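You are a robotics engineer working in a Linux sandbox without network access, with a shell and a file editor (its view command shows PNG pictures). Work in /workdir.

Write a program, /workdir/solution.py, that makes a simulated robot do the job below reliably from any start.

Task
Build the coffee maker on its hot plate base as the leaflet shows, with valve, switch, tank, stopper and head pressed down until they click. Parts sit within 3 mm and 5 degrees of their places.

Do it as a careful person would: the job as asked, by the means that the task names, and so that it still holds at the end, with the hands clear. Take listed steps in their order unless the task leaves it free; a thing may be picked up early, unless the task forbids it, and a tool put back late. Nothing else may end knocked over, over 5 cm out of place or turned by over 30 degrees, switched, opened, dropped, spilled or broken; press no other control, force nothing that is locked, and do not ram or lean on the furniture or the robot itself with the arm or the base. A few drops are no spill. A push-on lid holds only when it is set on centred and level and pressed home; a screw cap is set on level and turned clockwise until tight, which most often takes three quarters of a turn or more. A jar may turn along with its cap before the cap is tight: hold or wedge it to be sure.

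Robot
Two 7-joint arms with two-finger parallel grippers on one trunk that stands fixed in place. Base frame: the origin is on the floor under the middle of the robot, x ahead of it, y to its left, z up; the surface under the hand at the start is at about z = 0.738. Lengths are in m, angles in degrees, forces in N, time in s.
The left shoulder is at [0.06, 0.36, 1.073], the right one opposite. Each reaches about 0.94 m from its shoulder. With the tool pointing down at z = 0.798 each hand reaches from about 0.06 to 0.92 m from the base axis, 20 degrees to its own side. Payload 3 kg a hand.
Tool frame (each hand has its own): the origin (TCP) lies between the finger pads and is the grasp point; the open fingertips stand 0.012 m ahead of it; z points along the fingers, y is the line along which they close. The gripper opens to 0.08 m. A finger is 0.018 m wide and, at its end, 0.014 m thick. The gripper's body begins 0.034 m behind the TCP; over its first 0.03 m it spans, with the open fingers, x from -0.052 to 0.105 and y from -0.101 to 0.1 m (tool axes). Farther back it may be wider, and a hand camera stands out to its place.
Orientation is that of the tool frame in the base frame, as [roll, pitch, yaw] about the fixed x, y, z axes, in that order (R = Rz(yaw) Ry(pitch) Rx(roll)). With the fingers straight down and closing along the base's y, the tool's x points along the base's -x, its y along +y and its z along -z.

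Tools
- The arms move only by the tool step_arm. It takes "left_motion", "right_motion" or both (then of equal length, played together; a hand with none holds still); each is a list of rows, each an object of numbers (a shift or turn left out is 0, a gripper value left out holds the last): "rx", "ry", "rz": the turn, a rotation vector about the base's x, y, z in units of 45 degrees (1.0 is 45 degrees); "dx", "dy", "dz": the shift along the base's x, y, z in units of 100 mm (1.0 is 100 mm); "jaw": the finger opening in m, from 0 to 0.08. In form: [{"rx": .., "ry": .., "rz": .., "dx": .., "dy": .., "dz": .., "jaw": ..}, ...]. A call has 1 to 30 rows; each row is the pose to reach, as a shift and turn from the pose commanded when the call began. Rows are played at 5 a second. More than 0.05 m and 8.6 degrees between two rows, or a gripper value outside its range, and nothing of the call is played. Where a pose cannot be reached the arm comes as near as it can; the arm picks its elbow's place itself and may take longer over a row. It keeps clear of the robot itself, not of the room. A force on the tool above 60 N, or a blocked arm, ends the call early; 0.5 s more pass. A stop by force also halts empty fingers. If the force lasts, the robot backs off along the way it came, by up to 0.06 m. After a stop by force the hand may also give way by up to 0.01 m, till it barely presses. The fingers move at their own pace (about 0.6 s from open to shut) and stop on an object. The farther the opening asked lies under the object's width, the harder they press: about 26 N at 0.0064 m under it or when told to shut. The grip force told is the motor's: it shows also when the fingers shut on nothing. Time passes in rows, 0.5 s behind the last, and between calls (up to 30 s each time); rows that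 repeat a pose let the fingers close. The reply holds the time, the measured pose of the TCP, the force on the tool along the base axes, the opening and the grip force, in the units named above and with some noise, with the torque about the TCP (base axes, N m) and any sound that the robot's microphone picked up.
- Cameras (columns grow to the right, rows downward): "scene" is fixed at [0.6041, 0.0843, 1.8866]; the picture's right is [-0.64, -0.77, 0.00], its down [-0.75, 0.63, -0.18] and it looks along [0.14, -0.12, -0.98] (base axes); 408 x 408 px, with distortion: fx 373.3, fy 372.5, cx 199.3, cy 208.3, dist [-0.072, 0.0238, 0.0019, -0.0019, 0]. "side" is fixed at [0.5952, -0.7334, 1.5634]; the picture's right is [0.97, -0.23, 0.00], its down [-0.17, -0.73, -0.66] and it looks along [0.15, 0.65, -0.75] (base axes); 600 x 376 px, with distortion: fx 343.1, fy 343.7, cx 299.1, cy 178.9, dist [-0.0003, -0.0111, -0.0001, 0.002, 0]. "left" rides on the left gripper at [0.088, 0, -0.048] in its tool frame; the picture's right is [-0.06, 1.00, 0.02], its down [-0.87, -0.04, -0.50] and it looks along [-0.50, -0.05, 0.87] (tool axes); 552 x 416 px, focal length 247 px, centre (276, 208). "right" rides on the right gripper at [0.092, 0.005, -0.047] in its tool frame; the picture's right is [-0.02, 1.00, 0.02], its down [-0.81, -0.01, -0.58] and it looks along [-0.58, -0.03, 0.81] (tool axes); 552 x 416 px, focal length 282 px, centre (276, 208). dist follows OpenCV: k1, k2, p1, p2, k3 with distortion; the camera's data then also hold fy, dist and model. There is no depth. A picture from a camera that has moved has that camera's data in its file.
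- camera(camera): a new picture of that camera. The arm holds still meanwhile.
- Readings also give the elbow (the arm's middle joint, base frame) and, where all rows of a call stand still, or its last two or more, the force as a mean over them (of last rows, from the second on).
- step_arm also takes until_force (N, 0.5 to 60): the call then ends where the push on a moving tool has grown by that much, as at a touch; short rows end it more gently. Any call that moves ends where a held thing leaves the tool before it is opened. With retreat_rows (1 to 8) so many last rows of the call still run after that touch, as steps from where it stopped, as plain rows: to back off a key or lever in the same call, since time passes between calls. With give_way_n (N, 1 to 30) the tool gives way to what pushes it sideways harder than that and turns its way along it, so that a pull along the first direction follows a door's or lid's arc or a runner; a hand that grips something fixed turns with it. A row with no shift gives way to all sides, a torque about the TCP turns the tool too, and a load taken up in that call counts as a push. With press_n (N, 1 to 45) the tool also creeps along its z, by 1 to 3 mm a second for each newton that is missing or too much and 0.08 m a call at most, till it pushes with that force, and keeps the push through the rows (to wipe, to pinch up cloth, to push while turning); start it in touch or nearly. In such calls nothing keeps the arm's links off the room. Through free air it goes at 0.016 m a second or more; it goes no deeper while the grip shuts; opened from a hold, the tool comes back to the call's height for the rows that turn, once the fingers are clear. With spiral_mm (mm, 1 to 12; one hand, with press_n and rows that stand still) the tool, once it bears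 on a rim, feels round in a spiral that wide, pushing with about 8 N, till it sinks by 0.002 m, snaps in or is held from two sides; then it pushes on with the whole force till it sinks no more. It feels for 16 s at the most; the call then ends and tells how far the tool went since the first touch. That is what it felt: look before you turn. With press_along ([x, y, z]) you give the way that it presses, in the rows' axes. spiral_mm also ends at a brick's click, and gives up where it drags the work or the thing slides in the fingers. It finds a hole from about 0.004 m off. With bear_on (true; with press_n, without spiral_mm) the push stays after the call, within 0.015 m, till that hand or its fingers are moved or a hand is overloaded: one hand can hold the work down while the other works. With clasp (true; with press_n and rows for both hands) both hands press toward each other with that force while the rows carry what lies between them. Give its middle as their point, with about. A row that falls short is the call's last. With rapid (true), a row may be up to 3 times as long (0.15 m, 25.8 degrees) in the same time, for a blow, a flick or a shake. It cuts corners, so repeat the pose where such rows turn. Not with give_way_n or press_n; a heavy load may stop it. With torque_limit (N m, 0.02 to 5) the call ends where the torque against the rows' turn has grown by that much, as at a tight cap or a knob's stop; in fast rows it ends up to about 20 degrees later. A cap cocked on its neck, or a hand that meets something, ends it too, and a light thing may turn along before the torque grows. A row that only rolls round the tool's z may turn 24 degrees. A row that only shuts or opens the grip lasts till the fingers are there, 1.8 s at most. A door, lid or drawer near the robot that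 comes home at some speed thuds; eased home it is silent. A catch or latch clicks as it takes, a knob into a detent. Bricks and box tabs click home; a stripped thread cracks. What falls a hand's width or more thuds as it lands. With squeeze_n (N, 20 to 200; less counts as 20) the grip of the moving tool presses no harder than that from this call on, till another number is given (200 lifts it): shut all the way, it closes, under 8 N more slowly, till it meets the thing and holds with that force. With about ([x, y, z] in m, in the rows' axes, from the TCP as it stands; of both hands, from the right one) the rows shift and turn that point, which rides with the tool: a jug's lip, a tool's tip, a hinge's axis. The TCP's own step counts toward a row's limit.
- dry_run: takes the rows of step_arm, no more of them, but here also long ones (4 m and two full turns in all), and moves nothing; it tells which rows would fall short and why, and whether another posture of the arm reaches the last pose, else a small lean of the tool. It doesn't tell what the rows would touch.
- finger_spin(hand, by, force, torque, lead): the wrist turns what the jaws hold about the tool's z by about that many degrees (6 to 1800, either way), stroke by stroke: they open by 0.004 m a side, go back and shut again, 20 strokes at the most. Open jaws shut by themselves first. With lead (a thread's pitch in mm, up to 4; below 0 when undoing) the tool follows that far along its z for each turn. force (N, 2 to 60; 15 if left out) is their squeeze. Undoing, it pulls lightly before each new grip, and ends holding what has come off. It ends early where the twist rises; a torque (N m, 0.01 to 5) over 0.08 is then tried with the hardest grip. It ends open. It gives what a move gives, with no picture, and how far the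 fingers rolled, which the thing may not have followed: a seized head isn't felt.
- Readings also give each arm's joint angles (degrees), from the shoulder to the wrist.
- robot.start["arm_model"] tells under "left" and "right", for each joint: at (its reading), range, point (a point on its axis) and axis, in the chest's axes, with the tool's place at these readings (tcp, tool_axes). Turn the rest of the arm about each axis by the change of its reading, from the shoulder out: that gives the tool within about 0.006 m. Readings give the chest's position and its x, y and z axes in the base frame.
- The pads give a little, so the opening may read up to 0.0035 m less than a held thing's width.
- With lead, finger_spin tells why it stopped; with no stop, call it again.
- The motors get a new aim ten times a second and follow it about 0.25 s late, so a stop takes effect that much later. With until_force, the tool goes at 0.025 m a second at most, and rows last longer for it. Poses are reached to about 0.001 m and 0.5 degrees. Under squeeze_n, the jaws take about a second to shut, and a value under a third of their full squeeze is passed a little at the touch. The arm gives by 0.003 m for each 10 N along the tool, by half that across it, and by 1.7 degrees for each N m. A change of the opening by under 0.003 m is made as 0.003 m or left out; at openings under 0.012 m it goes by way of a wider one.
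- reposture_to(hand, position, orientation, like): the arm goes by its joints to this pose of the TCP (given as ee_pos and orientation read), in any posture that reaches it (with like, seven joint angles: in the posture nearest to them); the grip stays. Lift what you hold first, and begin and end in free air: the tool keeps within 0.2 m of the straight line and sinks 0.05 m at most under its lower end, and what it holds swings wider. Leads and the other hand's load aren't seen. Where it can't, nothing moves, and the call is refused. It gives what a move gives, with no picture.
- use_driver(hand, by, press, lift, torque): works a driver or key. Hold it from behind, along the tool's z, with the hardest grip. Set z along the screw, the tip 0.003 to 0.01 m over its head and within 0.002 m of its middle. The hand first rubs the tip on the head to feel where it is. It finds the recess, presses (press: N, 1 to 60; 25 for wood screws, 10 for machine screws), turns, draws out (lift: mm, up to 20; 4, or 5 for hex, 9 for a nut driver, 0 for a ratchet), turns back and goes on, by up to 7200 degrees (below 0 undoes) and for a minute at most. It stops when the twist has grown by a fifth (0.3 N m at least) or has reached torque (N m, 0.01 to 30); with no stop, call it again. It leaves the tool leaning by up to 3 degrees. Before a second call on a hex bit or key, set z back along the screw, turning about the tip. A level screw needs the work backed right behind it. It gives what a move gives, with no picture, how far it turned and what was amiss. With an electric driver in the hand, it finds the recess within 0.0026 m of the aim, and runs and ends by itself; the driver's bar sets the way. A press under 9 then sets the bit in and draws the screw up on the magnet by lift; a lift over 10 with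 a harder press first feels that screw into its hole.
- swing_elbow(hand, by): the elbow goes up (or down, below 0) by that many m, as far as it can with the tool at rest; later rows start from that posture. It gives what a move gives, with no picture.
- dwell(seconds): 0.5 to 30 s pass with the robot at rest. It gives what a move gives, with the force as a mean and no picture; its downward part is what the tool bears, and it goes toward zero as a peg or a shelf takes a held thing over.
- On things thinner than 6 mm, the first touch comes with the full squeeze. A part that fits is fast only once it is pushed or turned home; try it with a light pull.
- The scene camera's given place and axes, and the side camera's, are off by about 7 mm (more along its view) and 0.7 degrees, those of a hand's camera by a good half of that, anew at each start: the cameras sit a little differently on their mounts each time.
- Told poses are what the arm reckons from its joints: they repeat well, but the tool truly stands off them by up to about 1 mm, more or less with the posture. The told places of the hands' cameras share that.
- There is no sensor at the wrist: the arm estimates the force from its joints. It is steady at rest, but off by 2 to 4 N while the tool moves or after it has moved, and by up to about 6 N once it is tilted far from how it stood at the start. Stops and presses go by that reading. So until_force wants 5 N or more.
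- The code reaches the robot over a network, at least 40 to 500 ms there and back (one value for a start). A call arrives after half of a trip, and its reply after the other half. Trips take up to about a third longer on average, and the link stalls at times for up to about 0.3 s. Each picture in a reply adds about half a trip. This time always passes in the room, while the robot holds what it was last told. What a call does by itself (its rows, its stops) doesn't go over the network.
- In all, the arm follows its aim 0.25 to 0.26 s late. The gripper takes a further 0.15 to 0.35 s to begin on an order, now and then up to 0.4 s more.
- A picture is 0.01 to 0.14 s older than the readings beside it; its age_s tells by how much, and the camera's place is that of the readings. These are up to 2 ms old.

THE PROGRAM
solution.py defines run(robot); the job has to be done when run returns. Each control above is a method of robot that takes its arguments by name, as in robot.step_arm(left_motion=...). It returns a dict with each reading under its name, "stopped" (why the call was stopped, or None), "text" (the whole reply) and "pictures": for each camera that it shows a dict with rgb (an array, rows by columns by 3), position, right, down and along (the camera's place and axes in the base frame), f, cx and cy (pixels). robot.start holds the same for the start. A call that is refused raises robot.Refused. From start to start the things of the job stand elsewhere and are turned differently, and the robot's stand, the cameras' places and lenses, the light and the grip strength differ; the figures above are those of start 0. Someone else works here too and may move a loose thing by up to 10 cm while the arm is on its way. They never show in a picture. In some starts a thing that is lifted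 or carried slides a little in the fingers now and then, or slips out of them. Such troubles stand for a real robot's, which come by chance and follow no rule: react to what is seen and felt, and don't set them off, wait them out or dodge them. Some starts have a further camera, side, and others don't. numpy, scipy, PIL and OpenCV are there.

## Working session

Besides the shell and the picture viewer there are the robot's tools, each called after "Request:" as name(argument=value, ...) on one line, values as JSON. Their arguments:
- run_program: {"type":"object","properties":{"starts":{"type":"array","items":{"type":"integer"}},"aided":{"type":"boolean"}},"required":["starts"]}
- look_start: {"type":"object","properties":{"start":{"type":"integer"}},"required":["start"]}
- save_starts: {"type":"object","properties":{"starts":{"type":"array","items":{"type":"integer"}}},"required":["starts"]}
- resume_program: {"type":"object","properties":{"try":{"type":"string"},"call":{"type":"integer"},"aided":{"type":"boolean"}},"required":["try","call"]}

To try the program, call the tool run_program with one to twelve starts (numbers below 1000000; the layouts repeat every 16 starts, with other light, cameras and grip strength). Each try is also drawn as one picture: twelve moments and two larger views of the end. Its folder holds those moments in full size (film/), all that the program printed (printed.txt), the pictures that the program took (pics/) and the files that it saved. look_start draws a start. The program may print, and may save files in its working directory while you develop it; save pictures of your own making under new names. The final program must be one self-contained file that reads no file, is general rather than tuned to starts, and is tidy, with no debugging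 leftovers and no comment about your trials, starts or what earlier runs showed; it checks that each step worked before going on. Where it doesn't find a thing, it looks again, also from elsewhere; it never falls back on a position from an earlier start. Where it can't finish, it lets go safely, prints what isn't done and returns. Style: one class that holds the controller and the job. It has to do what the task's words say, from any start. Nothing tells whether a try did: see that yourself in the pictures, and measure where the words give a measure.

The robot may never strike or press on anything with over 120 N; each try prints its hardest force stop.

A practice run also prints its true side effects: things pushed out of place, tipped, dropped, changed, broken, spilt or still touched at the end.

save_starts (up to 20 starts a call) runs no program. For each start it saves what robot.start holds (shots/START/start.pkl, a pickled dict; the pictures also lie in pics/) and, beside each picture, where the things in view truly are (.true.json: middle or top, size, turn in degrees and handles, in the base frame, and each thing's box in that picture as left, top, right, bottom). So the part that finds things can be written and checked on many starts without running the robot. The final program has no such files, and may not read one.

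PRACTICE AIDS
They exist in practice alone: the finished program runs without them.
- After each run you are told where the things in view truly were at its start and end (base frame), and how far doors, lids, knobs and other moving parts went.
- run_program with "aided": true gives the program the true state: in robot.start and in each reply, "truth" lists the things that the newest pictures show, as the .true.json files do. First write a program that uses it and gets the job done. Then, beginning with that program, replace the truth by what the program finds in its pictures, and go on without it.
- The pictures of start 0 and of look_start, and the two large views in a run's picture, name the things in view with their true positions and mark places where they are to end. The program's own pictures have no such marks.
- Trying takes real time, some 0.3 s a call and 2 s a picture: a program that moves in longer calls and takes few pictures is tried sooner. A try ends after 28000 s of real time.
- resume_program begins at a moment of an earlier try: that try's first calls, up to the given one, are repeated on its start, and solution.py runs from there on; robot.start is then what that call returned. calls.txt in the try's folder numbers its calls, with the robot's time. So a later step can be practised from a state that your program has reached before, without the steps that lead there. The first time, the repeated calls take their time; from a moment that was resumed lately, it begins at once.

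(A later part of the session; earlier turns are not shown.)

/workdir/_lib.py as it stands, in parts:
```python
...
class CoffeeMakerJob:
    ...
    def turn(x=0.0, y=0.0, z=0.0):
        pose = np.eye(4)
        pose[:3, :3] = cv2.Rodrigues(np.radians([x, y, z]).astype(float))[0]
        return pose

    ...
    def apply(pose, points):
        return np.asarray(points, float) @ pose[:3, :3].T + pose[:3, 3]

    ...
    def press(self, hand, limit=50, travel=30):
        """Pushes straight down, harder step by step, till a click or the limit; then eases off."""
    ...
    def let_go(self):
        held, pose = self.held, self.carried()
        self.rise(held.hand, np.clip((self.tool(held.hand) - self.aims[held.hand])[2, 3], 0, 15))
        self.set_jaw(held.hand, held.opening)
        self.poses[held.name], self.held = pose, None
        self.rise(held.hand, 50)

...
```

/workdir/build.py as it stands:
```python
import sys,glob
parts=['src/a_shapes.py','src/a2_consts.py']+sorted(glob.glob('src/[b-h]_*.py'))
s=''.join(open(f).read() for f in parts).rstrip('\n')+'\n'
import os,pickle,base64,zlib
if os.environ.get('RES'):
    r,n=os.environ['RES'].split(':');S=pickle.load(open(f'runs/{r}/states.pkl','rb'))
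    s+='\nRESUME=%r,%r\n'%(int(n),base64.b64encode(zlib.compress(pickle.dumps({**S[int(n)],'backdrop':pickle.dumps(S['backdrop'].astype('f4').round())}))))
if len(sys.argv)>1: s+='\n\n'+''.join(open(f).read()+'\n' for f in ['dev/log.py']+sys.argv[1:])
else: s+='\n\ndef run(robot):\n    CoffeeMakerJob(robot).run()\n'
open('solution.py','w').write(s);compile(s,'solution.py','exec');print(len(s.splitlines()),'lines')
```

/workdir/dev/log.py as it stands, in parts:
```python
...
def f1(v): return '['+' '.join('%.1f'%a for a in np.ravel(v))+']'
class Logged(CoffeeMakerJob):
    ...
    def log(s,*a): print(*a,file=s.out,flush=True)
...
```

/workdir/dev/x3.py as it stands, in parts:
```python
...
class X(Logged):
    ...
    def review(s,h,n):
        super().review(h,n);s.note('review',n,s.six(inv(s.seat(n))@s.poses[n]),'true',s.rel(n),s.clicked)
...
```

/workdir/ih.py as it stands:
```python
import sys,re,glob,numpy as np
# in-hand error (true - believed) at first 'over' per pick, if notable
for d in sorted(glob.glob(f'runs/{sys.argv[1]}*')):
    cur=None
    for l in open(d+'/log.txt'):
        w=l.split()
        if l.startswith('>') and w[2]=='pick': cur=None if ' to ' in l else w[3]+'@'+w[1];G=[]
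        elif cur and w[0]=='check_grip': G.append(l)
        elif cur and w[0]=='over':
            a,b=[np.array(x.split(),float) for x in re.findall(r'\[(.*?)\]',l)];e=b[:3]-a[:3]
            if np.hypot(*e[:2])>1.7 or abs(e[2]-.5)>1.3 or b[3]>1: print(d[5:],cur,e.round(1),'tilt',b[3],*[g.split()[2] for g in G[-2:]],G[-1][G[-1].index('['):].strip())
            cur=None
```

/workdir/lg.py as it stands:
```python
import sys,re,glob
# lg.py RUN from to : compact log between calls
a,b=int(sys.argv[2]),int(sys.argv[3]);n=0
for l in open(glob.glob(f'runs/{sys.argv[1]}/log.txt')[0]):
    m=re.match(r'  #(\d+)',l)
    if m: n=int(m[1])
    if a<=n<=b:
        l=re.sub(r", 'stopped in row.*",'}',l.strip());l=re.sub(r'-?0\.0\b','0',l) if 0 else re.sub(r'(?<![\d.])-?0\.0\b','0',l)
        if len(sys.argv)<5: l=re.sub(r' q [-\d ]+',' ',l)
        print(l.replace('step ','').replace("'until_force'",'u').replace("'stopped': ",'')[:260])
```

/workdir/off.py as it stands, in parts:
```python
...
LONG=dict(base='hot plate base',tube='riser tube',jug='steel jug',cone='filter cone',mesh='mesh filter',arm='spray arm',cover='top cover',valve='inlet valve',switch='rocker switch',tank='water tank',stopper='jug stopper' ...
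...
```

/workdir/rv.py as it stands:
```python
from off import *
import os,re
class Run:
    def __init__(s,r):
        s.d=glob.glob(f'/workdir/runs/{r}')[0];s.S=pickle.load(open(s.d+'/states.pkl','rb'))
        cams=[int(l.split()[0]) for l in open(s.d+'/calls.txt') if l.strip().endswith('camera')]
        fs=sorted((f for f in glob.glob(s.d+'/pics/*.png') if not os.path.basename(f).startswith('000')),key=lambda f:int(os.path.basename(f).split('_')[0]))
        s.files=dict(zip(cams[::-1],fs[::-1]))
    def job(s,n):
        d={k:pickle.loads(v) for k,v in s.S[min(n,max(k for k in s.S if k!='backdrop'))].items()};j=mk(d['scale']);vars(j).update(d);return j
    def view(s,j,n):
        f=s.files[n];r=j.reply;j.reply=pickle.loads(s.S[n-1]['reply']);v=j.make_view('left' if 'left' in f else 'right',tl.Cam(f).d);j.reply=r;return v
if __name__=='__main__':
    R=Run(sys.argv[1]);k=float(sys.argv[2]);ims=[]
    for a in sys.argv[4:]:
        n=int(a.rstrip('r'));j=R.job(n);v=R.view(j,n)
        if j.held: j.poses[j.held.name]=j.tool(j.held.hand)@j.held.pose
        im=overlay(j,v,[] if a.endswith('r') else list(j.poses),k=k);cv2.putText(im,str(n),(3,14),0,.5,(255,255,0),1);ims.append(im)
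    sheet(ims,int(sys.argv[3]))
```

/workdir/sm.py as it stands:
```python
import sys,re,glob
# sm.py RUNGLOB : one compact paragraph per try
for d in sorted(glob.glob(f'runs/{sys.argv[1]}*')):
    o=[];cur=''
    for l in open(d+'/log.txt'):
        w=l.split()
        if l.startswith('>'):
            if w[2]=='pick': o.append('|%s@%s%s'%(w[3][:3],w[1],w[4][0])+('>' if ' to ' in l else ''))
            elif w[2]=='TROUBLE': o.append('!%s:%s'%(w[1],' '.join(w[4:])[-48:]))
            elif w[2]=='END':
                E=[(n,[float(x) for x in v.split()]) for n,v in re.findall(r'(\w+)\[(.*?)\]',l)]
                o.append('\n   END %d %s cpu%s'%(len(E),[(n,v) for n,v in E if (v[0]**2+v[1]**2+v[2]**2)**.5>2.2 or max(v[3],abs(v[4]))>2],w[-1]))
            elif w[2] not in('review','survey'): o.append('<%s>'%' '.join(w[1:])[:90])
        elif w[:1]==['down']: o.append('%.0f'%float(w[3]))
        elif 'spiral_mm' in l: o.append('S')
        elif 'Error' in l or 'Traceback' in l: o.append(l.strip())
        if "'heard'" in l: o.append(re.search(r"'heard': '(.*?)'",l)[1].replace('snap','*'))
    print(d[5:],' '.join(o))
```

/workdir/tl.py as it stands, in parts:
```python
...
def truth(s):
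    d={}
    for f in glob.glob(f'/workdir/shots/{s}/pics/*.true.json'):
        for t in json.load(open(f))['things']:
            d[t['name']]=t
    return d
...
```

Request:
run_program(starts=[102,104,105,106,107,108,109,110], aided=true)

```text
start 102: the program ran to its end; ended at 761 s after 377 calls; force stops 0; side effects: none; picture: runs/016_start102/film.png
truly, at the start (base frame, m): hot plate base middle [0.682, 0.007, 0.758], turned -96.0 degrees; riser tube middle [0.867, 0.001, 0.841], turned -91.0 degrees; steel jug middle [0.638, -0.368, 0.784], turned 73.0 degrees; filter cone middle [0.827, -0.184, 0.767], turned -84.0 degrees; mesh filter middle [0.767, -0.366, 0.765], turned -88.0 degrees; spray arm middle [0.599, -0.207, 0.746], turned -98.0 degrees; top cover middle [0.695, 0.386, 0.752], turned -80.0 degrees; inlet valve middle [0.614, 0.194, 0.758], turned -91.0 degrees; rocker switch middle [0.699, -0.159, 0.753], turned -127.0 degrees; water tank middle [0.761, 0.169, 0.816], turned -86.0 degrees; jug stopper middle [0.711, -0.242, 0.75], turned -119.0 degrees; brew head middle [0.902, 0.381, 0.762], turned -88.0 degrees
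truly, at the end (base frame, m): hot plate base middle [0.681, 0.007, 0.758], turned -96.0 degrees; riser tube middle [0.688, 0.073, 0.856], turned -130.0 degrees; steel jug middle [0.673, -0.05, 0.82], turned -97.0 degrees; filter cone middle [0.675, -0.031, 0.916], turned -165.0 degrees; mesh filter middle [0.676, -0.03, 0.918], turned -97.0 degrees; spray arm middle [0.681, 0.018, 0.953], turned -97.0 degrees; top cover middle [0.681, 0.008, 0.97], turned -96.0 degrees; inlet valve middle [0.653, 0.077, 0.773], turned -67.0 degrees; rocker switch middle [0.617, -0.07, 0.77], turned -96.0 degrees; water tank middle [0.688, 0.073, 0.849], turned -96.0 degrees; jug stopper middle [0.675, -0.03, 0.87], turned -36.0 degrees; brew head middle [0.681, 0.008, 0.941], turned -96.0 degrees
cover: stopped in row 6 (left hand): the held thing left the tool; the commanded pose is now the measured one
cover: the cover slipped out
The coffee maker is built.

start 104: the program ran to its end; ended at 776 s after 374 calls; force stops 0; side effects: none; picture: runs/016_start104/film.png
truly, at the start (base frame, m): hot plate base middle [0.7, 0.089, 0.764], turned -89.0 degrees; riser tube middle [0.862, 0.117, 0.849], turned -85.0 degrees; steel jug middle [0.795, -0.136, 0.791], turned -102.0 degrees; filter cone middle [0.904, -0.251, 0.773], turned -122.0 degrees; mesh filter middle [0.686, -0.323, 0.771], turned -65.0 degrees; spray arm middle [0.607, -0.131, 0.752], turned -93.0 degrees; top cover middle [0.589, 0.45, 0.757], turned -87.0 degrees; inlet valve middle [0.592, 0.285, 0.764], turned -85.0 degrees; rocker switch middle [0.702, -0.095, 0.758], turned -70.0 degrees; water tank middle [0.81, 0.279, 0.823], turned -103.0 degrees; jug stopper middle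 [0.706, -0.174, 0.756], turned -63.0 degrees; brew head middle [0.799, 0.479, 0.768], turned -109.0 degrees
truly, at the end (base frame, m): hot plate base middle [0.699, 0.089, 0.764], turned -90.0 degrees; riser tube middle [0.698, 0.157, 0.864], turned -146.0 degrees; steel jug middle [0.696, 0.032, 0.828], turned -90.0 degrees; filter cone middle [0.701, 0.05, 0.925], turned -135.0 degrees; mesh filter middle [0.701, 0.051, 0.927], turned -90.0 degrees; spray arm middle [0.698, 0.1, 0.963], turned -90.0 degrees; top cover middle [0.699, 0.091, 0.981], turned -89.0 degrees; inlet valve middle [0.663, 0.157, 0.78], turned -85.0 degrees; rocker switch middle [0.643, 0.004, 0.776], turned -89.0 degrees; water tank middle [0.698, 0.158, 0.857], turned -89.0 degrees; jug stopper middle [0.696, 0.052, 0.878], turned 42.0 degrees; brew head middle [0.699, 0.091, 0.951], turned -89.0 degrees
jug: the jug slipped out
The coffee maker is built.

start 105: the program ran to its end; ended at 748 s after 386 calls; force stops 0; side effects: none; picture: runs/016_start105/film.png
truly, at the start (base frame, m): hot plate base middle [0.652, 0.119, 0.756], turned -75.0 degrees; riser tube middle [0.859, 0.141, 0.837], turned -82.0 degrees; steel jug middle [0.789, -0.099, 0.781], turned -67.0 degrees; filter cone middle [0.782, -0.247, 0.764], turned -48.0 degrees; mesh filter middle [0.667, -0.274, 0.762], turned -68.0 degrees; spray arm middle [0.609, -0.122, 0.744], turned -83.0 degrees; top cover middle [0.597, 0.47, 0.749], turned -92.0 degrees; inlet valve middle [0.579, 0.291, 0.755], turned -82.0 degrees; rocker switch middle [0.731, 0.005, 0.75], turned -83.0 degrees; water tank middle [0.689, 0.294, 0.812], turned -95.0 degrees; jug stopper middle [0.711,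 -0.16, 0.747], turned -85.0 degrees; brew head middle [0.832, 0.499, 0.759], turned -84.0 degrees
truly, at the end (base frame, m): hot plate base middle [0.651, 0.12, 0.756], turned -75.0 degrees; riser tube middle [0.635, 0.183, 0.851], turned -156.0 degrees; steel jug middle [0.665, 0.065, 0.816], turned -75.0 degrees; filter cone middle [0.661, 0.084, 0.91], turned -2.0 degrees; mesh filter middle [0.661, 0.085, 0.912], turned -76.0 degrees; spray arm middle [0.649, 0.13, 0.946], turned -75.0 degrees; top cover middle [0.651, 0.121, 0.964], turned -75.0 degrees; inlet valve middle [0.602, 0.174, 0.77], turned -97.0 degrees; rocker switch middle [0.62, 0.027, 0.767], turned -76.0 degrees; water tank middle [0.635, 0.183, 0.845], turned -75.0 degrees; jug stopper middle [0.66, 0.084, 0.865], turned 139.0 degrees; brew head middle [0.651, 0.121, 0.935], turned -75.0 degrees
The coffee maker is built.

start 106: the program ran to its end; ended at 815 s after 408 calls; force stops 0; side effects: none; picture: runs/016_start106/film.png
truly, at the start (base frame, m): hot plate base middle [0.651, 0.054, 0.755], turned -90.0 degrees; riser tube middle [0.857, 0.046, 0.839], turned -89.0 degrees; steel jug middle [0.776, -0.159, 0.782], turned -79.0 degrees; filter cone middle [0.761, -0.333, 0.764], turned -75.0 degrees; mesh filter middle [0.619, -0.365, 0.762], turned -122.0 degrees; spray arm middle [0.578, -0.161, 0.743], turned -96.0 degrees; top cover middle [0.638, 0.444, 0.748], turned -92.0 degrees; inlet valve middle [0.599, 0.231, 0.755], turned -89.0 degrees; rocker switch middle [0.625, -0.11, 0.749], turned -105.0 degrees; water tank middle [0.746, 0.216, 0.813], turned -84.0 degrees; jug stopper middle [0.672, -0.2, 0.747], turned -72.0 degrees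; brew head middle [0.806, 0.463, 0.759], turned -90.0 degrees
truly, at the end (base frame, m): hot plate base middle [0.649, 0.053, 0.755], turned -89.0 degrees; riser tube middle [0.648, 0.121, 0.854], turned -150.0 degrees; steel jug middle [0.649, -0.005, 0.818], turned -90.0 degrees; filter cone middle [0.648, 0.015, 0.914], turned -37.0 degrees; mesh filter middle [0.648, 0.016, 0.916], turned -89.0 degrees; spray arm middle [0.648, 0.065, 0.952], turned -90.0 degrees; top cover middle [0.648, 0.055, 0.969], turned -89.0 degrees; inlet valve middle [0.613, 0.12, 0.77], turned -73.0 degrees; rocker switch middle [0.594, -0.031, 0.767], turned -89.0 degrees; water tank middle [0.648, 0.121, 0.847], turned -89.0 degrees; jug stopper middle [0.649, 0.015, 0.868], turned 18.0 degrees; brew head middle [0.648, 0.055, 0.94], turned -90.0 degrees
The coffee maker is built.

start 107: the program ran to its end; ended at 789 s after 422 calls; force stops 0; side effects: none; picture: runs/016_start107/film.png
truly, at the start (base frame, m): hot plate base middle [0.742, 0.036, 0.762], turned -80.0 degrees; riser tube middle [0.871, 0.014, 0.847], turned -92.0 degrees; steel jug middle [0.808, -0.172, 0.789], turned -113.0 degrees; filter cone middle [0.588, -0.397, 0.771], turned -115.0 degrees; mesh filter middle [0.772, -0.354, 0.769], turned -109.0 degrees; spray arm middle [0.588, -0.121, 0.75], turned -89.0 degrees; top cover middle [0.664, 0.398, 0.755], turned -86.0 degrees; inlet valve middle [0.623, 0.213, 0.762], turned -92.0 degrees; rocker switch middle [0.717, -0.109, 0.756], turned -79.0 degrees; water tank middle [0.734, 0.223, 0.821], turned -106.0 degrees; jug stopper middle [0.677, -0.192, 0.753], turned -78.0 degrees; brew head middle [0.888,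 0.368, 0.766], turned -73.0 degrees
truly, at the end (base frame, m): hot plate base middle [0.686, 0.036, 0.762], turned -84.0 degrees; riser tube middle [0.678, 0.104, 0.862], turned 168.0 degrees; steel jug middle [0.69, -0.026, 0.826], turned -84.0 degrees; filter cone middle [0.69, -0.005, 0.924], turned -82.0 degrees; mesh filter middle [0.689, -0.004, 0.926], turned -84.0 degrees; spray arm middle [0.685, 0.047, 0.962], turned -84.0 degrees; top cover middle [0.685, 0.038, 0.98], turned -84.0 degrees; inlet valve middle [0.643, 0.1, 0.777], turned -110.0 degrees; rocker switch middle [0.638, -0.055, 0.774], turned -84.0 degrees; water tank middle [0.678, 0.104, 0.855], turned -84.0 degrees; jug stopper middle [0.688, -0.006, 0.877], turned -58.0 degrees; brew head middle [0.685, 0.037, 0.95], turned -84.0 degrees
switch: the base is not where it was
The coffee maker is built.

start 108: the program ran to its end; ended at 749 s after 394 calls; force stops 1, the hardest at 60 N; side effects: none; picture: runs/016_start108/film.png
truly, at the start (base frame, m): hot plate base middle [0.748, 0.018, 0.752], turned -102.0 degrees; riser tube middle [0.88, 0.041, 0.838], turned -89.0 degrees; steel jug middle [0.811, -0.203, 0.779], turned -94.0 degrees; filter cone middle [0.783, -0.335, 0.761], turned -95.0 degrees; mesh filter middle [0.644, -0.38, 0.759], turned -66.0 degrees; spray arm middle [0.594, -0.217, 0.74], turned -83.0 degrees; top cover middle [0.722, 0.46, 0.745], turned -87.0 degrees; inlet valve middle [0.624, 0.228, 0.752], turned -89.0 degrees; rocker switch middle [0.605, 0.009, 0.746], turned -89.0 degrees; water tank middle [0.81, 0.179, 0.812], turned -96.0 degrees; jug stopper middle [0.667, -0.251, 0.744], turned -82.0 degrees;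 brew head middle [0.908, 0.381, 0.756], turned -97.0 degrees; leaflet middle [1.004, -0.256, 0.859], turned -96.0 degrees
truly, at the end (base frame, m): hot plate base middle [0.744, 0.018, 0.752], turned -106.0 degrees; riser tube middle [0.762, 0.084, 0.853], turned -62.0 degrees; steel jug middle [0.727, -0.038, 0.816], turned -106.0 degrees; filter cone middle [0.733, -0.02, 0.915], turned -50.0 degrees; mesh filter middle [0.733, -0.019, 0.917], turned -106.0 degrees; spray arm middle [0.747, 0.029, 0.953], turned -106.0 degrees; top cover middle [0.744, 0.02, 0.971], turned -106.0 degrees; inlet valve middle [0.728, 0.094, 0.767], turned 59.0 degrees; rocker switch middle [0.665, -0.049, 0.764], turned -106.0 degrees; water tank middle [0.762, 0.084, 0.846], turned -106.0 degrees; jug stopper middle [0.733, -0.019, 0.867], turned 25.0 degrees; brew head middle [0.744, 0.02, 0.941], turned -106.0 degrees
head: the head is not where it was
cover: it did not go in
The coffee maker is built.

start 109: the program ran to its end; ended at 1039 s after 468 calls; force stops 0; side effects: none; picture: runs/016_start109/film.png
truly, at the start (base frame, m): hot plate base middle [0.698, 0.102, 0.756], turned -103.0 degrees; riser tube middle [0.849, 0.106, 0.838], turned -84.0 degrees; steel jug middle [0.821, -0.3, 0.782], turned -9.0 degrees; filter cone middle [0.767, -0.114, 0.764], turned -70.0 degrees; mesh filter middle [0.632, -0.321, 0.762], turned -108.0 degrees; spray arm middle [0.59, -0.127, 0.744], turned -85.0 degrees; top cover middle [0.599, 0.434, 0.749], turned -81.0 degrees; inlet valve middle [0.576, 0.269, 0.756], turned -84.0 degrees; rocker switch middle [0.643, -0.086, 0.75], turned -86.0 degrees; water tank middle [0.752, 0.26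, 0.813], turned -98.0 degrees; jug stopper middle [0.663, -0.153, 0.748], turned -72.0 degrees; brew head middle [0.768, 0.478, 0.759], turned -76.0 degrees
truly, at the end (base frame, m): hot plate base middle [0.698, 0.102, 0.756], turned -103.0 degrees; riser tube middle [0.713, 0.166, 0.852], turned -37.0 degrees; steel jug middle [0.685, 0.046, 0.817], turned -103.0 degrees; filter cone middle [0.69, 0.065, 0.911], turned -127.0 degrees; mesh filter middle [0.69, 0.065, 0.913], turned -103.0 degrees; spray arm middle [0.7, 0.112, 0.948], turned -104.0 degrees; top cover middle [0.699, 0.103, 0.965], turned -103.0 degrees; inlet valve middle [0.679, 0.174, 0.77], turned 98.0 degrees; rocker switch middle [0.626, 0.034, 0.768], turned -103.0 degrees; water tank middle [0.712, 0.167, 0.845], turned -103.0 degrees; jug stopper middle [0.689, 0.065, 0.866], turned -11.0 degrees; brew head middle [0.698, 0.104, 0.936], turned -103.0 degrees
The coffee maker is built.

start 110: the program ran to its end; ended at 768 s after 386 calls; force stops 0; side effects: none; picture: runs/016_start110/film.png
truly, at the start (base frame, m): hot plate base middle [0.658, 0.182, 0.753], turned -74.0 degrees; riser tube middle [0.842, 0.238, 0.837], turned -77.0 degrees; steel jug middle [0.841, 0.008, 0.779], turned -52.0 degrees; filter cone middle [0.827, -0.153, 0.761], turned -63.0 degrees; mesh filter middle [0.687, -0.197, 0.759], turned -97.0 degrees; spray arm middle [0.645, -0.037, 0.74], turned -101.0 degrees; top cover middle [0.546, 0.558, 0.746], turned -94.0 degrees; inlet valve middle [0.551, 0.364, 0.752], turned -77.0 degrees; rocker switch middle [0.722, 0.054, 0.747], turned -118.0 degrees; water tank middle [0.685, 0.371, 0.811], turned -76.0 degrees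; jug stopper middle [0.712, -0.047, 0.744], turned -92.0 degrees; brew head middle [0.799, 0.522, 0.756], turned -77.0 degrees
truly, at the end (base frame, m): hot plate base middle [0.657, 0.18, 0.753], turned -75.0 degrees; riser tube middle [0.639, 0.245, 0.852], turned -154.0 degrees; steel jug middle [0.672, 0.122, 0.816], turned -70.0 degrees; filter cone middle [0.668, 0.142, 0.913], turned -91.0 degrees; mesh filter middle [0.668, 0.143, 0.915], turned -74.0 degrees; spray arm middle [0.654, 0.191, 0.951], turned -74.0 degrees; top cover middle [0.657, 0.181, 0.969], turned -74.0 degrees; rocker switch middle [0.625, 0.083, 0.765], turned -74.0 degrees; water tank middle [0.639, 0.245, 0.845], turned -74.0 degrees; jug stopper middle [0.665, 0.141, 0.867], turned 18.0 degrees; brew head middle [0.657, 0.181, 0.939], turned -74.0 degrees
The coffee maker is built.
```

```bash
cd /workdir; python3 sm.py 016; python3 ih.py 016; cat /tmp/t11a.txt
```

```text
016_start102 |swi@32r 3 * |val@61l 14 S 5 * |tub@95r 0 |tan@122l 172 2 * |jug@160r 0 |sto@188r 1 * |hea@219l 1 * |con@250r 1 |mes@277r 1 |arm@302r 0 0 |cov@328l thud !341:tool; the commanded pose is now the measured one |cov@347l 1 
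   END 11 [('jug', [-1.0, -2.0, 0.2, 0.0, -1.0]), ('stopper', [-1.4, -2.1, 0.2, 0.0, 0.0]), ('cone', [-0.7, -2.0, 1.6, 0.0, 0.0]), ('mesh', [-1.8, -1.1, 1.9, 0.0, -1.0])] cpu98
016_start104 |swi@32r 2 * |val@62l 14 S 6 * |tub@97l -0 |tan@122l 177 2 * |jug@156r !168:the jug slipped out |jug@174r -0 |sto@199r 1 * |hea@230l 1 * |con@260r 1 |mes@287r 1 |arm@312l 1 1 |cov@342l 7 S 1 
   END 11 [('jug', [-2.9, -3.0, 0.8, 0.0, 0.0]), ('stopper', [-2.7, -3.0, -0.4, 0.0, 0.0]), ('cone', [-1.0, 2.0, 1.0, 0.0, 0.0]), ('mesh', [-2.0, 2.0, 1.2, 0.0, 0.0])] cpu95
016_start105 |swi@32l> -16 |swi@49l * 1 |val@75r 14 S * 0 |tub@105l -0 |tan@132l 169 2 * |jug@183r -0 |sto@210r 1 * |hea@239l 1 * |con@272r 1 |mes@301r 1 |arm@326l 1 1 |cov@356l 1 
   END 11 [('mesh', [-2.0, 0.6, 0.7, 0.0, -1.0])] cpu110
016_start106 |swi@32l 2 * |val@61l 10 * |tub@102l 0 |tan@129l 175 1 * |jug@184r -1 |jug@211r -0 |sto@236r 1 * |hea@265l 2 * |con@298r 0 |mes@325r 2 |arm@350r 1 1 |cov@376l 1 
   END 11 [('cone', [-1.5, -1.7, 1.1, 0.0, 0.0]), ('mesh', [-2.5, -1.6, 1.3, 0.0, 0.0])] cpu97
016_start107 |swi@32r !44:the base is not where it was 3 * |val@75r 14 S 6 * |tub@129l 0 |tan@154l 178 2 * |jug@204r -0 |sto@231r 1 * |hea@261l 1 * |con@292r 1 |mes@319r 0 |arm@344r> -210 |arm@364r 0 0 |cov@390l -0 
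   END 11 [('jug', [1.7, -2.5, 0.3, 0.0, 0.0]), ('stopper', [2.0, -2.4, -0.3, 0.0, 0.0])] cpu106
016_start108 |swi@32l 2 * |val@65l 14 S 5 * |tub@99l -0 |tan@124l> -34 |tan@141l 179 * 0 |jug@172r 0 |sto@199r 1 * |hea@229l !233:the head is not where it was |hea@239l * 2 |con@268r 1 |mes@295r 0 |arm@321l 1 1 |cov@349l 7 S 8 !372:it did not go in 1 
   END 11 [('jug', [-2.1, -0.9, 0.1, 0.0, 0.0]), ('mesh', [-1.9, -0.4, 1.3, 0.0, 0.0])] cpu114
016_start109 |swi@32l 15 S 2 * |val@63l 14 S * -1 |tub@93l 0 |tan@118l 170 2 * |jug@161r 0 |sto@188r 1 * |hea@216l 1 * |con@246r 0 |mes@273r 1 |arm@298l 11 1 2 |arm@333l 11 10 10 9 9 9 9 9 8 12 9 9 9 9 8 2 2 |cov@438l 0 
   END 11 [] cpu97
016_start110 |swi@32r 14 S 2 * |val@63l 14 S 5 * |tub@96l 0 |tan@121l 177 1 * |jug@154l> -36 |jug@171r 1 |sto@198r 0 * |hea@227l 1 * |con@257r 9 |mes@286r 1 |arm@311r> -210 |arm@328l -0 -0 |cov@356l 0 
   END 11 [('jug', [0.0, -0.5, -0.2, 0.0, 5.0]), ('stopper', [0.0, -2.4, -0.3, 0.0, 0.0])] cpu108
016_start102 tank@122 [-0.4 -1.9  0.1] tilt 0.0 0.99 1.00 [-0.4 -0.4 0.3 -0.1 0.2 -0.1]
016_start102 mesh@277 [-1.9 -2.2  0.5] tilt 0.0 0.83 0.83 [0.1 -0.0 -0.2 -0.1 -0.0 0.0]
016_start104 cone@260 [-1.2  1.4  0.6] tilt 1.0 0.80 0.97 [-0.9 -0.5 -0.9 -0.6 0.8 0.0]
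016_start104 mesh@287 [-2.4  1.   0.6] tilt 0.0 0.90 0.89 [0.5 0.1 0.1 -0.1 -0.3 -0.0]
016_start104 cover@342 [-4.   0.1  0.2] tilt 0.0 0.91 0.92 [-0.0 -0.0 -0.0 0.0 -0.1 0.0]
016_start105 switch@49 [-1.3 -1.7 -0.1] tilt 1.0 0.98 0.95 [-0.2 -1.4 0.4 -3.0 0.3 -0.1]
016_start105 tank@132 [-1.6 -1.   0.3] tilt 1.0 0.96 0.97 [-0.8 0.3 0.2 0.1 0.4 0.2]
016_start105 stopper@210 [-1.7 -0.9 -0.7] tilt 1.0 0.75 0.75 [-0.2 -0.0 -0.2 0.2 -0.1 0.0]
016_start105 cone@272 [-1.7 -0.1 -0.3] tilt 0.0 0.83 0.91 [-0.4 0.2 -0.4 -0.4 -0.2 0.1]
016_start105 mesh@301 [-1.8  0.7 -0.1] tilt 0.0 0.87 0.87 [0.3 -0.2 0.2 -0.2 -0.2 -0.0]
016_start106 valve@61 [-0.3 -0.4  0.9] tilt 2.0 1.00 1.00 [0.3 -0.9 0.5 -0.9 -0.2 -0.0]
016_start106 jug@184 [-0.9 -1.  -1. ] tilt 5.0 0.47 0.50 [-19.4 -0.4 22.5 -0.4 12.2 -0.3]
016_start106 mesh@325 [-2.5 -2.5  0.1] tilt 0.0 0.89 0.89 [0.1 -0.1 -0.2 0.0 -0.1 -0.1]
016_start107 switch@32 [ 1.2 -1.7 -0.3] tilt 1.0 0.77 0.81 [-0.0 -1.6 -0.4 -3.5 -0.0 0.0]
016_start107 jug@204 [ 1.6 -0.4  2.6] tilt 2.0 0.23 0.23 [-16.0 -1.5 14.9 -0.5 8.9 0.4]
016_start107 stopper@231 [ 2.1 -1.7  0.3] tilt 0.0 0.62 0.61 [-0.5 0.1 -0.8 0.0 0.3 0.0]
016_start107 cone@292 [ 0.7 -1.6  0.2] tilt 0.0 0.92 0.95 [0.1 -0.0 -0.6 0.4 -0.1 -0.1]
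016_start108 stopper@199 [-2.1 -0.6 -0.2] tilt 1.0 0.93 0.92 [-0.2 0.2 -0.0 -0.5 -0.9 -0.0]
016_start108 head@239 [-0.4  0.  -2.2] tilt 0.0 0.97 0.97 [-0.0 -0.1 -0.0 -0.1 0.0 -0.0]
016_start108 cone@268 [-2.1  1.5  0.7] tilt 1.0 0.79 0.93 [0.3 0.1 0.4 -0.6 -0.8 0.2]
016_start108 mesh@295 [-1.7  0.1  1.1] tilt 0.0 0.87 0.86 [0.4 -0.2 0.2 -0.2 -0.0 -0.0]
016_start108 arm@321 [ 0.1  0.7 -0.8] tilt 2.0 1.00 1.00 [-2.7 -0.1 0.1 0.1 2.6 -0.2]
016_start108 cover@349 [-3.3  1.1 -6.8] tilt 0.0 0.14 0.80 [0.7 0.0 -4.6 0.1 -0.5 0.0]
016_start109 mesh@273 [-1.9  1.3  0. ] tilt 0.0 0.82 0.81 [0.7 -0.0 -0.1 0.0 -0.2 -0.0]
016_start109 arm@298 [ 2.1 -0.2  0.6] tilt 2.0 0.97 1.00 [-0.3 -0.4 1.7 -0.1 -1.3 -0.4]
016_start109 arm@333 [ 1.4 -0.8  0.1] tilt 2.0 1.00 1.00 [-0.7 0.0 0.3 0.1 0.7 0.0]
016_start110 switch@32 [1.3 1.1 0.1] tilt 0.0 0.73 0.75 [0.2 -8.4 2.0 -9.0 -0.3 0.1]
016_start110 cone@257 [-1.4  3.1 -0.5] tilt 1.0 0.80 0.79 [-0.6 0.2 0.8 0.1 0.5 0.1]
016_start110 cover@356 [-1.8  0.2 -0.5] tilt 0.0 0.84 0.83 [0.0 -0.0 0.3 -0.0 -0.2 -0.1]
0 sw:[jug]TTTT sw:TTTTT va:TTTTT va:FAIL tu:FAIL tu:[jug]TTTT co:50/5 co:42/14 me:U0/0 me:U0/0 1218s
```

```bash
cd /workdir && pkill -f t11.py; export OMP_NUM_THREADS=1; cat > st.py <<'EOF'
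import sys,re,glob,numpy as np
np.set_printoptions(precision=1,suppress=True)
E={};R={}
for p in sys.argv[1:]:
  for d in sorted(glob.glob(f'runs/{p}*')):
    for l in open(d+'/log.txt'):
        if ' END ' in l:
            for n,v in re.findall(r'(\w+)\[(.*?)\]',l): E.setdefault(n,[]).append(np.array(v.split(),float))
        elif l.startswith('>') and ' review ' in l and 'true [' in l:
            a,b=[np.array(x.split(),float) for x in re.findall(r'\[(.*?)\]',l)];R.setdefault(l.split()[3],[]).append(b[:3]-a[:3])
for n,v in E.items(): print('%-8s'%n,len(v),'mean',np.mean(v,0),'sd',np.std(v,0),'| true-seen',np.mean(R[n],0),np.std(R[n],0))
EOF
python3 st.py 016 015_start100 015_start103; cat > t12.py <<'EOF'
from rv import *
np.set_printoptions(precision=1)
D={}
for d in sorted(glob.glob('runs/01[56]*')):
    s=int(d.split('start')[1]);R=Run(d[5:]);j=R.job(33);T=tl.truth(s%16)
    for n,l in LONG.items():
        if l in T:
            e=np.array(T[l]['centre'])*1000-j.apply(j.poses[n],j.models[n].centre);D.setdefault(n,[]).append(np.r_[j.turn(z=-T[l]['yaw'])[:3,:3]@e,np.array(T[l]['size'])*1000/j.scale])
for n,v in D.items(): print('%-8s'%n,np.median(v,0),np.std(v,0)[:3],(j.models[n].high-j.models[n].low)/j.scale)
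EOF
python3 t12.py
```

```text
switch   10 mean [ 0.4 -0.3  1.   0.   0.1] sd [0.5 0.4 0.3 0.  0.5] | true-seen [-0.2 -0.6  0.1] [0.6 0.5 0.5]
valve    10 mean [ 0.1 -0.2  0.3  0.1  0. ] sd [0.4 0.5 0.6 0.3 0. ] | true-seen [ 0.4 -0.7  1. ] [0.4 0.6 1.7]
tube     10 mean [ 0.1 -0.2  0.2  0.1  0. ] sd [0.4 0.6 0.5 0.3 0. ] | true-seen [-0.2  0.   0.3] [0.9 0.4 0.4]
tank     10 mean [-0.2 -0.1  0.5  0.   0.2] sd [0.5 0.7 0.4 0.  0.4] | true-seen [-0.2  0.3  0. ] [0.5 0.6 0.4]
jug      10 mean [-1.1 -1.   0.1  0.   0.2] sd [1.3 1.1 0.4 0.  1.7] | true-seen [-0.1 -0.3  0.1] [0.3 0.8 0.6]
stopper  10 mean [-1.1 -1.1 -0.3  0.   0. ] sd [1.3 1.2 0.3 0.  0. ] | true-seen [-1.1 -1.   0.5] [1.4 1.1 0.3]
head     10 mean [-0.5 -0.1  0.5  0.   0.1] sd [0.5 0.4 0.4 0.  0.5] | true-seen [-0.2 -0.3  0.4] [0.4 0.6 0.4]
cone     10 mean [-0.7  0.2  0.8  0.   0. ] sd [0.6 1.2 0.4 0.  0. ] | true-seen [-0.6  0.1  0.1] [0.3 0.8 0.5]
mesh     10 mean [-1.7  0.2  1.   0.  -0.1] sd [0.7 1.1 0.4 0.  0.5] | true-seen [-1.3  0.5 -0.1] [0.7 1.1 0.5]
arm      10 mean [ 0.4 -0.3  0.8  1.  -0.2] sd [0.5 0.6 0.7 0.  0.6] | true-seen [-0.3  0.2  0.4] [0.4 0.4 0.4]
cover    10 mean [-0.5  0.1  0.5  0.   0.2] sd [0.5 0.7 0.5 0.  0.4] | true-seen [-0.9  0.3  0.1] [0.5 0.5 0.4]
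base     [  0.4  -0.1   0.  211.3 146.7  40.1] [0.3 0.6 0.4] [210.6 146.4  39.7]
tube     [  0.5   0.2   0.5   9.9   9.9 201.6] [0.4 0.5 0.6] [  8.9   8.9 201. ]
jug      [ -0.1   0.2   0.1 128.2  88.1  93. ] [0.7 0.8 0.4] [127.9  88.   92.4]
cone     [  0.5   0.1   0.4 103.9 103.9  56.7] [0.6 1.  0.6] [103.5 103.6  56.3]
mesh     [ 0.6  0.1  0.3 81.2 81.2 52.7] [0.6 1.1 0.6] [80.9 80.9 52.5]
arm      [  0.5   0.6   0.3 129.2  27.4  15. ] [0.4 0.7 0.6] [128.2  26.3  14.7]
cover    [  0.3   0.1   0.2 198.5 125.3  26.5] [0.6 0.4 0.7] [198.4 125.2  25.8]
valve    [ 0.3  0.2  0.5 14.8 14.8 33.4] [0.4 0.4 0.7] [13.7 13.9 32.9]
switch   [ 0.3  0.4  0.2 23.5 17.6 28.4] [0.5 0.8 0.6] [23.2 17.4 27.8]
tank     [  0.3   0.1   0.2  64.6 121.3 156.5] [0.4 0.5 0.6] [ 64.2 121.1 155.8]
stopper  [ 0.3  0.2  0.3 76.3 76.3 22.9] [0.8 0.7 0.6] [76.1 76.1 22.5]
head     [  0.3   0.1   0.4 198.5 125.3  46.9] [0.8 0.5 0.6] [198.2 125.4  46.3]
```

```bash
cd /workdir && grep "^> .* \(review\|pick\) \(jug\|stopper\)" runs/016*/log.txt | cut -c15-17,27-125 | grep -v "pick stopper"; python3 lg.py 016_start104 211 226 | cut -c1-150 | grep -v "cam \|sight_tube"
```

```text
102> 160 pick jug right 3 [51.4 0.0 83.4 -23.5 0.0 178.5] 
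102> 188 review jug [-0.0 -0.5 0.2 0.2 0.2 -0.5] true [-0.1 -0.9 0.2 0.0 -1.0] False
102> 219 review stopper [-0.2 -0.1 -0.9 -0.2 0.7 0.2] true [-0.4 -2.0 0.2 0.0 0.0] True
104> 156 pick jug right 2 [52.5 0.0 83.8 7.9 -0.0 179.8] 
104> 174 pick jug right 2 [52.5 0.0 83.8 7.9 -0.0 179.8] 
104> 199 review jug [-0.4 -0.1 0.2 0.4 -0.2 -0.5] true [-0.9 0.0 0.8 0.0 0.0] False
104> 230 review stopper [-0.0 -0.1 -1.0 -0.7 0.5 0.4] true [-2.7 -3.0 -0.4 0.0 0.0] True
105> 183 pick jug right 3 [50.4 0.0 80.9 -7.9 0.0 179.8] 
105> 210 review jug [-0.9 0.2 -0.1 0.3 -0.0 -0.0] true [-0.7 -0.7 -0.7 0.0 0.0] False
105> 239 review stopper [-0.0 -0.0 -0.8 -0.1 0.0 -0.2] true [-2.0 -0.4 -0.8 0.0 0.0] True
106> 184 pick jug right 2 [51.9 0.0 82.1 0.0 0.0 180.0] 
106> 211 review jug [-3.9 0.3 -0.4 0.4 0.1 -0.1] true [-4.1 -1.0 0.6 0.0 0.0] False
106> 211 pick jug right 2 [51.9 0.0 82.1 0.0 0.0 180.0] 
106> 236 review jug [-0.2 0.0 0.1 0.2 0.1 -0.5] true [-0.1 -1.0 0.6 0.0 -1.0] False
106> 265 review stopper [0.2 -0.1 -0.6 -0.5 0.1 -0.0] true [-1.2 -0.7 0.1 0.0 0.0] True
107> 204 pick jug right 2 [53.0 0.0 84.4 7.9 -0.0 179.8] 
107> 231 review jug [1.4 -0.9 -0.4 0.2 0.3 -0.3] true [1.8 -1.5 0.3 0.0 0.0] False
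107> 261 review stopper [0.1 0.2 -0.6 0.1 0.0 -0.1] true [2.1 -1.4 -0.3 0.0 0.0] True
108> 172 pick jug right 2 [53.2 0.0 84.6 7.9 -0.0 179.8] 
108> 199 review jug [-1.5 0.0 0.1 0.4 0.1 -0.8] true [-2.1 -0.9 0.1 0.0 -1.0] False
108> 229 review stopper [0.1 -0.0 -0.7 -0.5 0.4 -0.2] true [-2.1 -1.1 -0.7 0.0 0.0] True
109> 161 pick jug right 3 [50.7 0.0 82.0 -15.7 0.0 179.3] 
109> 188 review jug [-0.4 0.4 0.4 -0.0 0.1 -0.4] true [-0.3 -0.1 -0.0 0.0 0.0] False
109> 216 review stopper [-0.0 -0.2 -0.7 -0.3 0.0 -0.4] true [-0.3 -0.4 -0.4 0.0 0.0] True
110> 154 pick jug left 8 [-29.4 20.6 95.0 9.6 -18.4 54.4] to [830.0 40.0 732.3 0.0 0.0 -74.5]
110> 171 pick jug right 11 [-17.9 -31.1 95.4 32.6 -8.7 146.9] 
110> 198 review jug [-0.4 -0.6 0.6 0.3 -0.0 3.9] true [-0.7 0.7 -0.2 0.0 5.0] False
110> 227 review stopper [-0.1 -0.2 -0.8 -0.1 0.2 -0.0] true [0.0 -2.4 -0.3 0.0 0.0] True
check_grip stopper 0.92 196 [-0.2 0.2 -0.1 0 0 0]
check_grip stopper 0.92 195 [-0.4 0.4 -0.3 -0.3 -0.5 0]
sight_machine base 0.82 580 [-0.3 -0.3 0 0 0 0.1]
sight_machine jug 0.74 283 [0.1 0 0 0 0 0]
#212 r 6 [-0.2 0.1 -18.0] {u: 8} -> [698.9 49.9 911.4] F [0.1 0.9 1.1] w22.2 g35 
check_grip stopper 0.83 192 [-0.1 0.1 -0.1 0 0 0]
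check_grip stopper 0.85 189 [-0.4 0.4 -0.3 -0.3 -0.6 0]
sight_machine base 0.83 532 [0.2 0.2 0 0 0 0]
sight_machine jug 0.76 257 [0.1 0 0 0 0 0]
#214 r 3 [0.2 -0.3 -4.0] {u: 8} -> [698.9 49.9 907.3] F [-0.2 0.7 2.0] w22.2 g35 
#215 r 3 [-0.1 0 -2.4] {u: 8} -> [698.9 50.0 904.7] F [0.7 0.7 1.9] w22.2 g35 
#216 r 3 [-0.1 -0.1 -2.3] {u: 8} -> [698.8 49.9 902.4] F [0.9 0.5 1.8] w22.2 g35 
over [0.1 0.1 10.2 0.1 -0.1 -0.2] true [-0.7 0 10.6 1.0 0]
#217 r 13 [0 0 -18.2] {u: 6} -> [699.1 49.7 892.8] F [-0.3 0.9 1.5] w22.2 g35 {'TOUCH'}
down [0 0.3 0.6 -0.1 0.4 0.4] true [-0.7 0 1.6 0 0]
#218 r 7 [-0.6 -0.4 -5.0]  -> [698.7 49.7 892.6] F [-0.8 0.2 9.2] w22.2 g35 
#219 r 7 [-0.7 -0.5 -5.0]  -> [698.4 49.4 892.6] F [0.5 2.0 16.3] w22.2 g34 
#220 r 7 [-0.5 -0.3 -5.0]  -> [699.3 50.0 892.4] F [-1.6 0.6 22.8] w22.2 g35 
#221 r 7 [-0.8 -0.4 -5.0]  -> [699.2 50.2 892.2] F [-2.3 -0.4 28.6] w22.2 g35 
#222 r 7 [-0.9 -0.6 -5.0]  -> [698.6 50.3 891.2] F [-0.4 2.1 35.8] w22.2 g34 {'heard': 'snap'}
#223 r 7 [3.5 2.1 23.2]  -> [698.9 50.3 891.4] F [0.1 0.3 3.4] w22.2 g35 
#224 r 3 [0 0 0.2]  -> [698.9 50.3 891.4] F [0.2 0.7 1.2] w22.2 g35 
#225 r 3 [0 0 0]  -> [699.0 50.1 891.2] F [0.3 0 2.9] w32.1 g0 
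#226 r 8 [0 0 50.0]  -> [698.8 49.8 941.3] F [0.4 0.3 -1.4] w32.4 g0 
```

```bash
cd /workdir && cat > dev/x4.py <<'EOF'
class Done(BaseException): pass
class Y(X):
    def call(s,c,**a):
        r=super().call(c,**a);t=s.truth
        s.log('     T',*[f1(np.array(t[LONG[n]]['centre'])*1000)+'%d'%t[LONG[n]]['yaw'] for n in('base','jug','stopper')])
        if s.n>=230:
            for _ in range(3):
                r=super().call('dwell',seconds=30);s.log('     T',*[f1(np.array(t[LONG[n]]['centre'])*1000)+'%d'%t[LONG[n]]['yaw'] for n in('base','jug','stopper')])
            raise Done
        return r
def run(robot):
    s=Y(robot)
    try:
        s.call('camera',camera='scene');s.n-=1;s.press('right');s.let_go();s.review('right','stopper')
    except Done: pass
EOF
RES=016_start104:217 python3 build.py dev/x3.py dev/x4.py
```

```text
1567 lines
```

Request:
resume_program(try="016_start104", call=217, aided=true)

```text
start 104: the program ran to its end; ended at 574 s after 17 calls; force stops 0; side effects: none; picture: runs/017_start104/film.png
truly, at the start (base frame, m): hot plate base middle [0.7, 0.089, 0.764], turned -89.0 degrees; riser tube middle [0.862, 0.117, 0.849], turned -85.0 degrees; steel jug middle [0.795, -0.136, 0.791], turned -102.0 degrees; filter cone middle [0.904, -0.251, 0.773], turned -122.0 degrees; mesh filter middle [0.686, -0.323, 0.771], turned -65.0 degrees; spray arm middle [0.607, -0.131, 0.752], turned -93.0 degrees; top cover middle [0.589, 0.45, 0.757], turned -87.0 degrees; inlet valve middle [0.592, 0.285, 0.764], turned -85.0 degrees; rocker switch middle [0.702, -0.095, 0.758], turned -70.0 degrees; water tank middle [0.81, 0.279, 0.823], turned -103.0 degrees; jug stopper middle [0.706, -0.174, 0.756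], turned -63.0 degrees; brew head middle [0.799, 0.479, 0.768], turned -109.0 degrees
truly, at the end (base frame, m): hot plate base middle [0.699, 0.089, 0.764], turned -90.0 degrees; riser tube middle [0.699, 0.157, 0.864], turned -146.0 degrees; steel jug middle [0.696, 0.032, 0.828], turned -90.0 degrees; filter cone middle [0.904, -0.251, 0.773], turned -122.0 degrees; mesh filter middle [0.686, -0.323, 0.771], turned -65.0 degrees; spray arm middle [0.607, -0.131, 0.752], turned -93.0 degrees; top cover middle [0.589, 0.45, 0.757], turned -87.0 degrees; inlet valve middle [0.663, 0.157, 0.78], turned -85.0 degrees; rocker switch middle [0.644, 0.004, 0.776], turned -89.0 degrees; water tank middle [0.699, 0.158, 0.857], turned -89.0 degrees; jug stopper middle [0.697, 0.052, 0.878], turned 42.0 degrees; brew head middle [0.799, 0.479, 0.768], turned -109.0 degrees
```

```bash
cd /workdir && python3 lg.py 017_start104 222 240 | cut -c1-120 | grep -v "cam \|sight_tube"
```

```text
#222 r 7 [-0.8 -0.5 -5.0]  -> [698.8 50.4 891.4] F [-1.0 -0.8 36.4] w22.2 g35 {'heard': 'snap'}
T [699.0 89.0 764.0]-90 [699.0 30.0 828.0]-90 [699.0 50.0 878.0]42
#223 r 7 [3.3 2.1 23.4]  -> [699.0 50.5 891.6] F [-1.2 0.5 3.4] w22.2 g35 
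T [699.0 89.0 764.0]-90 [699.0 30.0 828.0]-90 [699.0 50.0 878.0]43
#224 r 3 [0 0 0.2]  -> [699.1 50.5 891.6] F [-0.9 0.6 0.9] w22.2 g35 
T [699.0 89.0 764.0]-90 [699.0 30.0 828.0]-90 [699.0 50.0 878.0]43
#225 r 3 [0 0 0]  -> [699.1 50.5 891.6] F [-0.7 0.9 0.8] w32.4 g0 
T [699.0 89.0 764.0]-90 [696.0 32.0 828.0]-90 [697.0 52.0 878.0]42
#226 r 8 [0 0 50.0]  -> [698.8 50.2 941.4] F [-0.1 1.2 0.4] w32.4 g0 
T [699.0 89.0 764.0]-90 [696.0 32.0 828.0]-90 [697.0 52.0 878.0]42
#227 r 5 [-3.9 -15.4 64.5]  -> [694.5 34.2 1005.3] F [-0.9 -0.2 0.9] w80.1 g0 
T [699.0 89.0 764.0]-90 [696.0 32.0 828.0]-90 [697.0 52.0 878.0]42
T [699.0 89.0 764.0]-90 [696.0 32.0 828.0]-90 [697.0 52.0 878.0]42
#229 r 8 [-48.8 71.6 3.1]  -> [645.9 105.8 1008.9] F [0.4 -0.2 0.8] w80.1 g0 
T [699.0 89.0 764.0]-90 [696.0 32.0 828.0]-90 [697.0 52.0 878.0]42
T [699.0 89.0 764.0]-90 [696.0 32.0 828.0]-90 [697.0 52.0 878.0]42
#231 dwel r 1 [0 0 0]  -> [646.0 105.7 1008.9] F [0.4 -0.3 0.8] w80.1 g0 
T [699.0 89.0 764.0]-90 [696.0 32.0 828.0]-90 [697.0 52.0 878.0]42
#232 dwel r 1 [0 0 0]  -> [646.0 105.7 1008.9] F [0.4 -0.3 0.7] w80.1 g0 
T [699.0 89.0 764.0]-90 [696.0 32.0 828.0]-90 [697.0 52.0 878.0]42
#233 dwel r 1 [0 0 0]  -> [646.0 105.7 1008.9] F [0.4 -0.3 0.7] w80.1 g0 
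T [699.0 89.0 764.0]-90 [696.0 32.0 828.0]-90 [697.0 52.0 878.0]42
```

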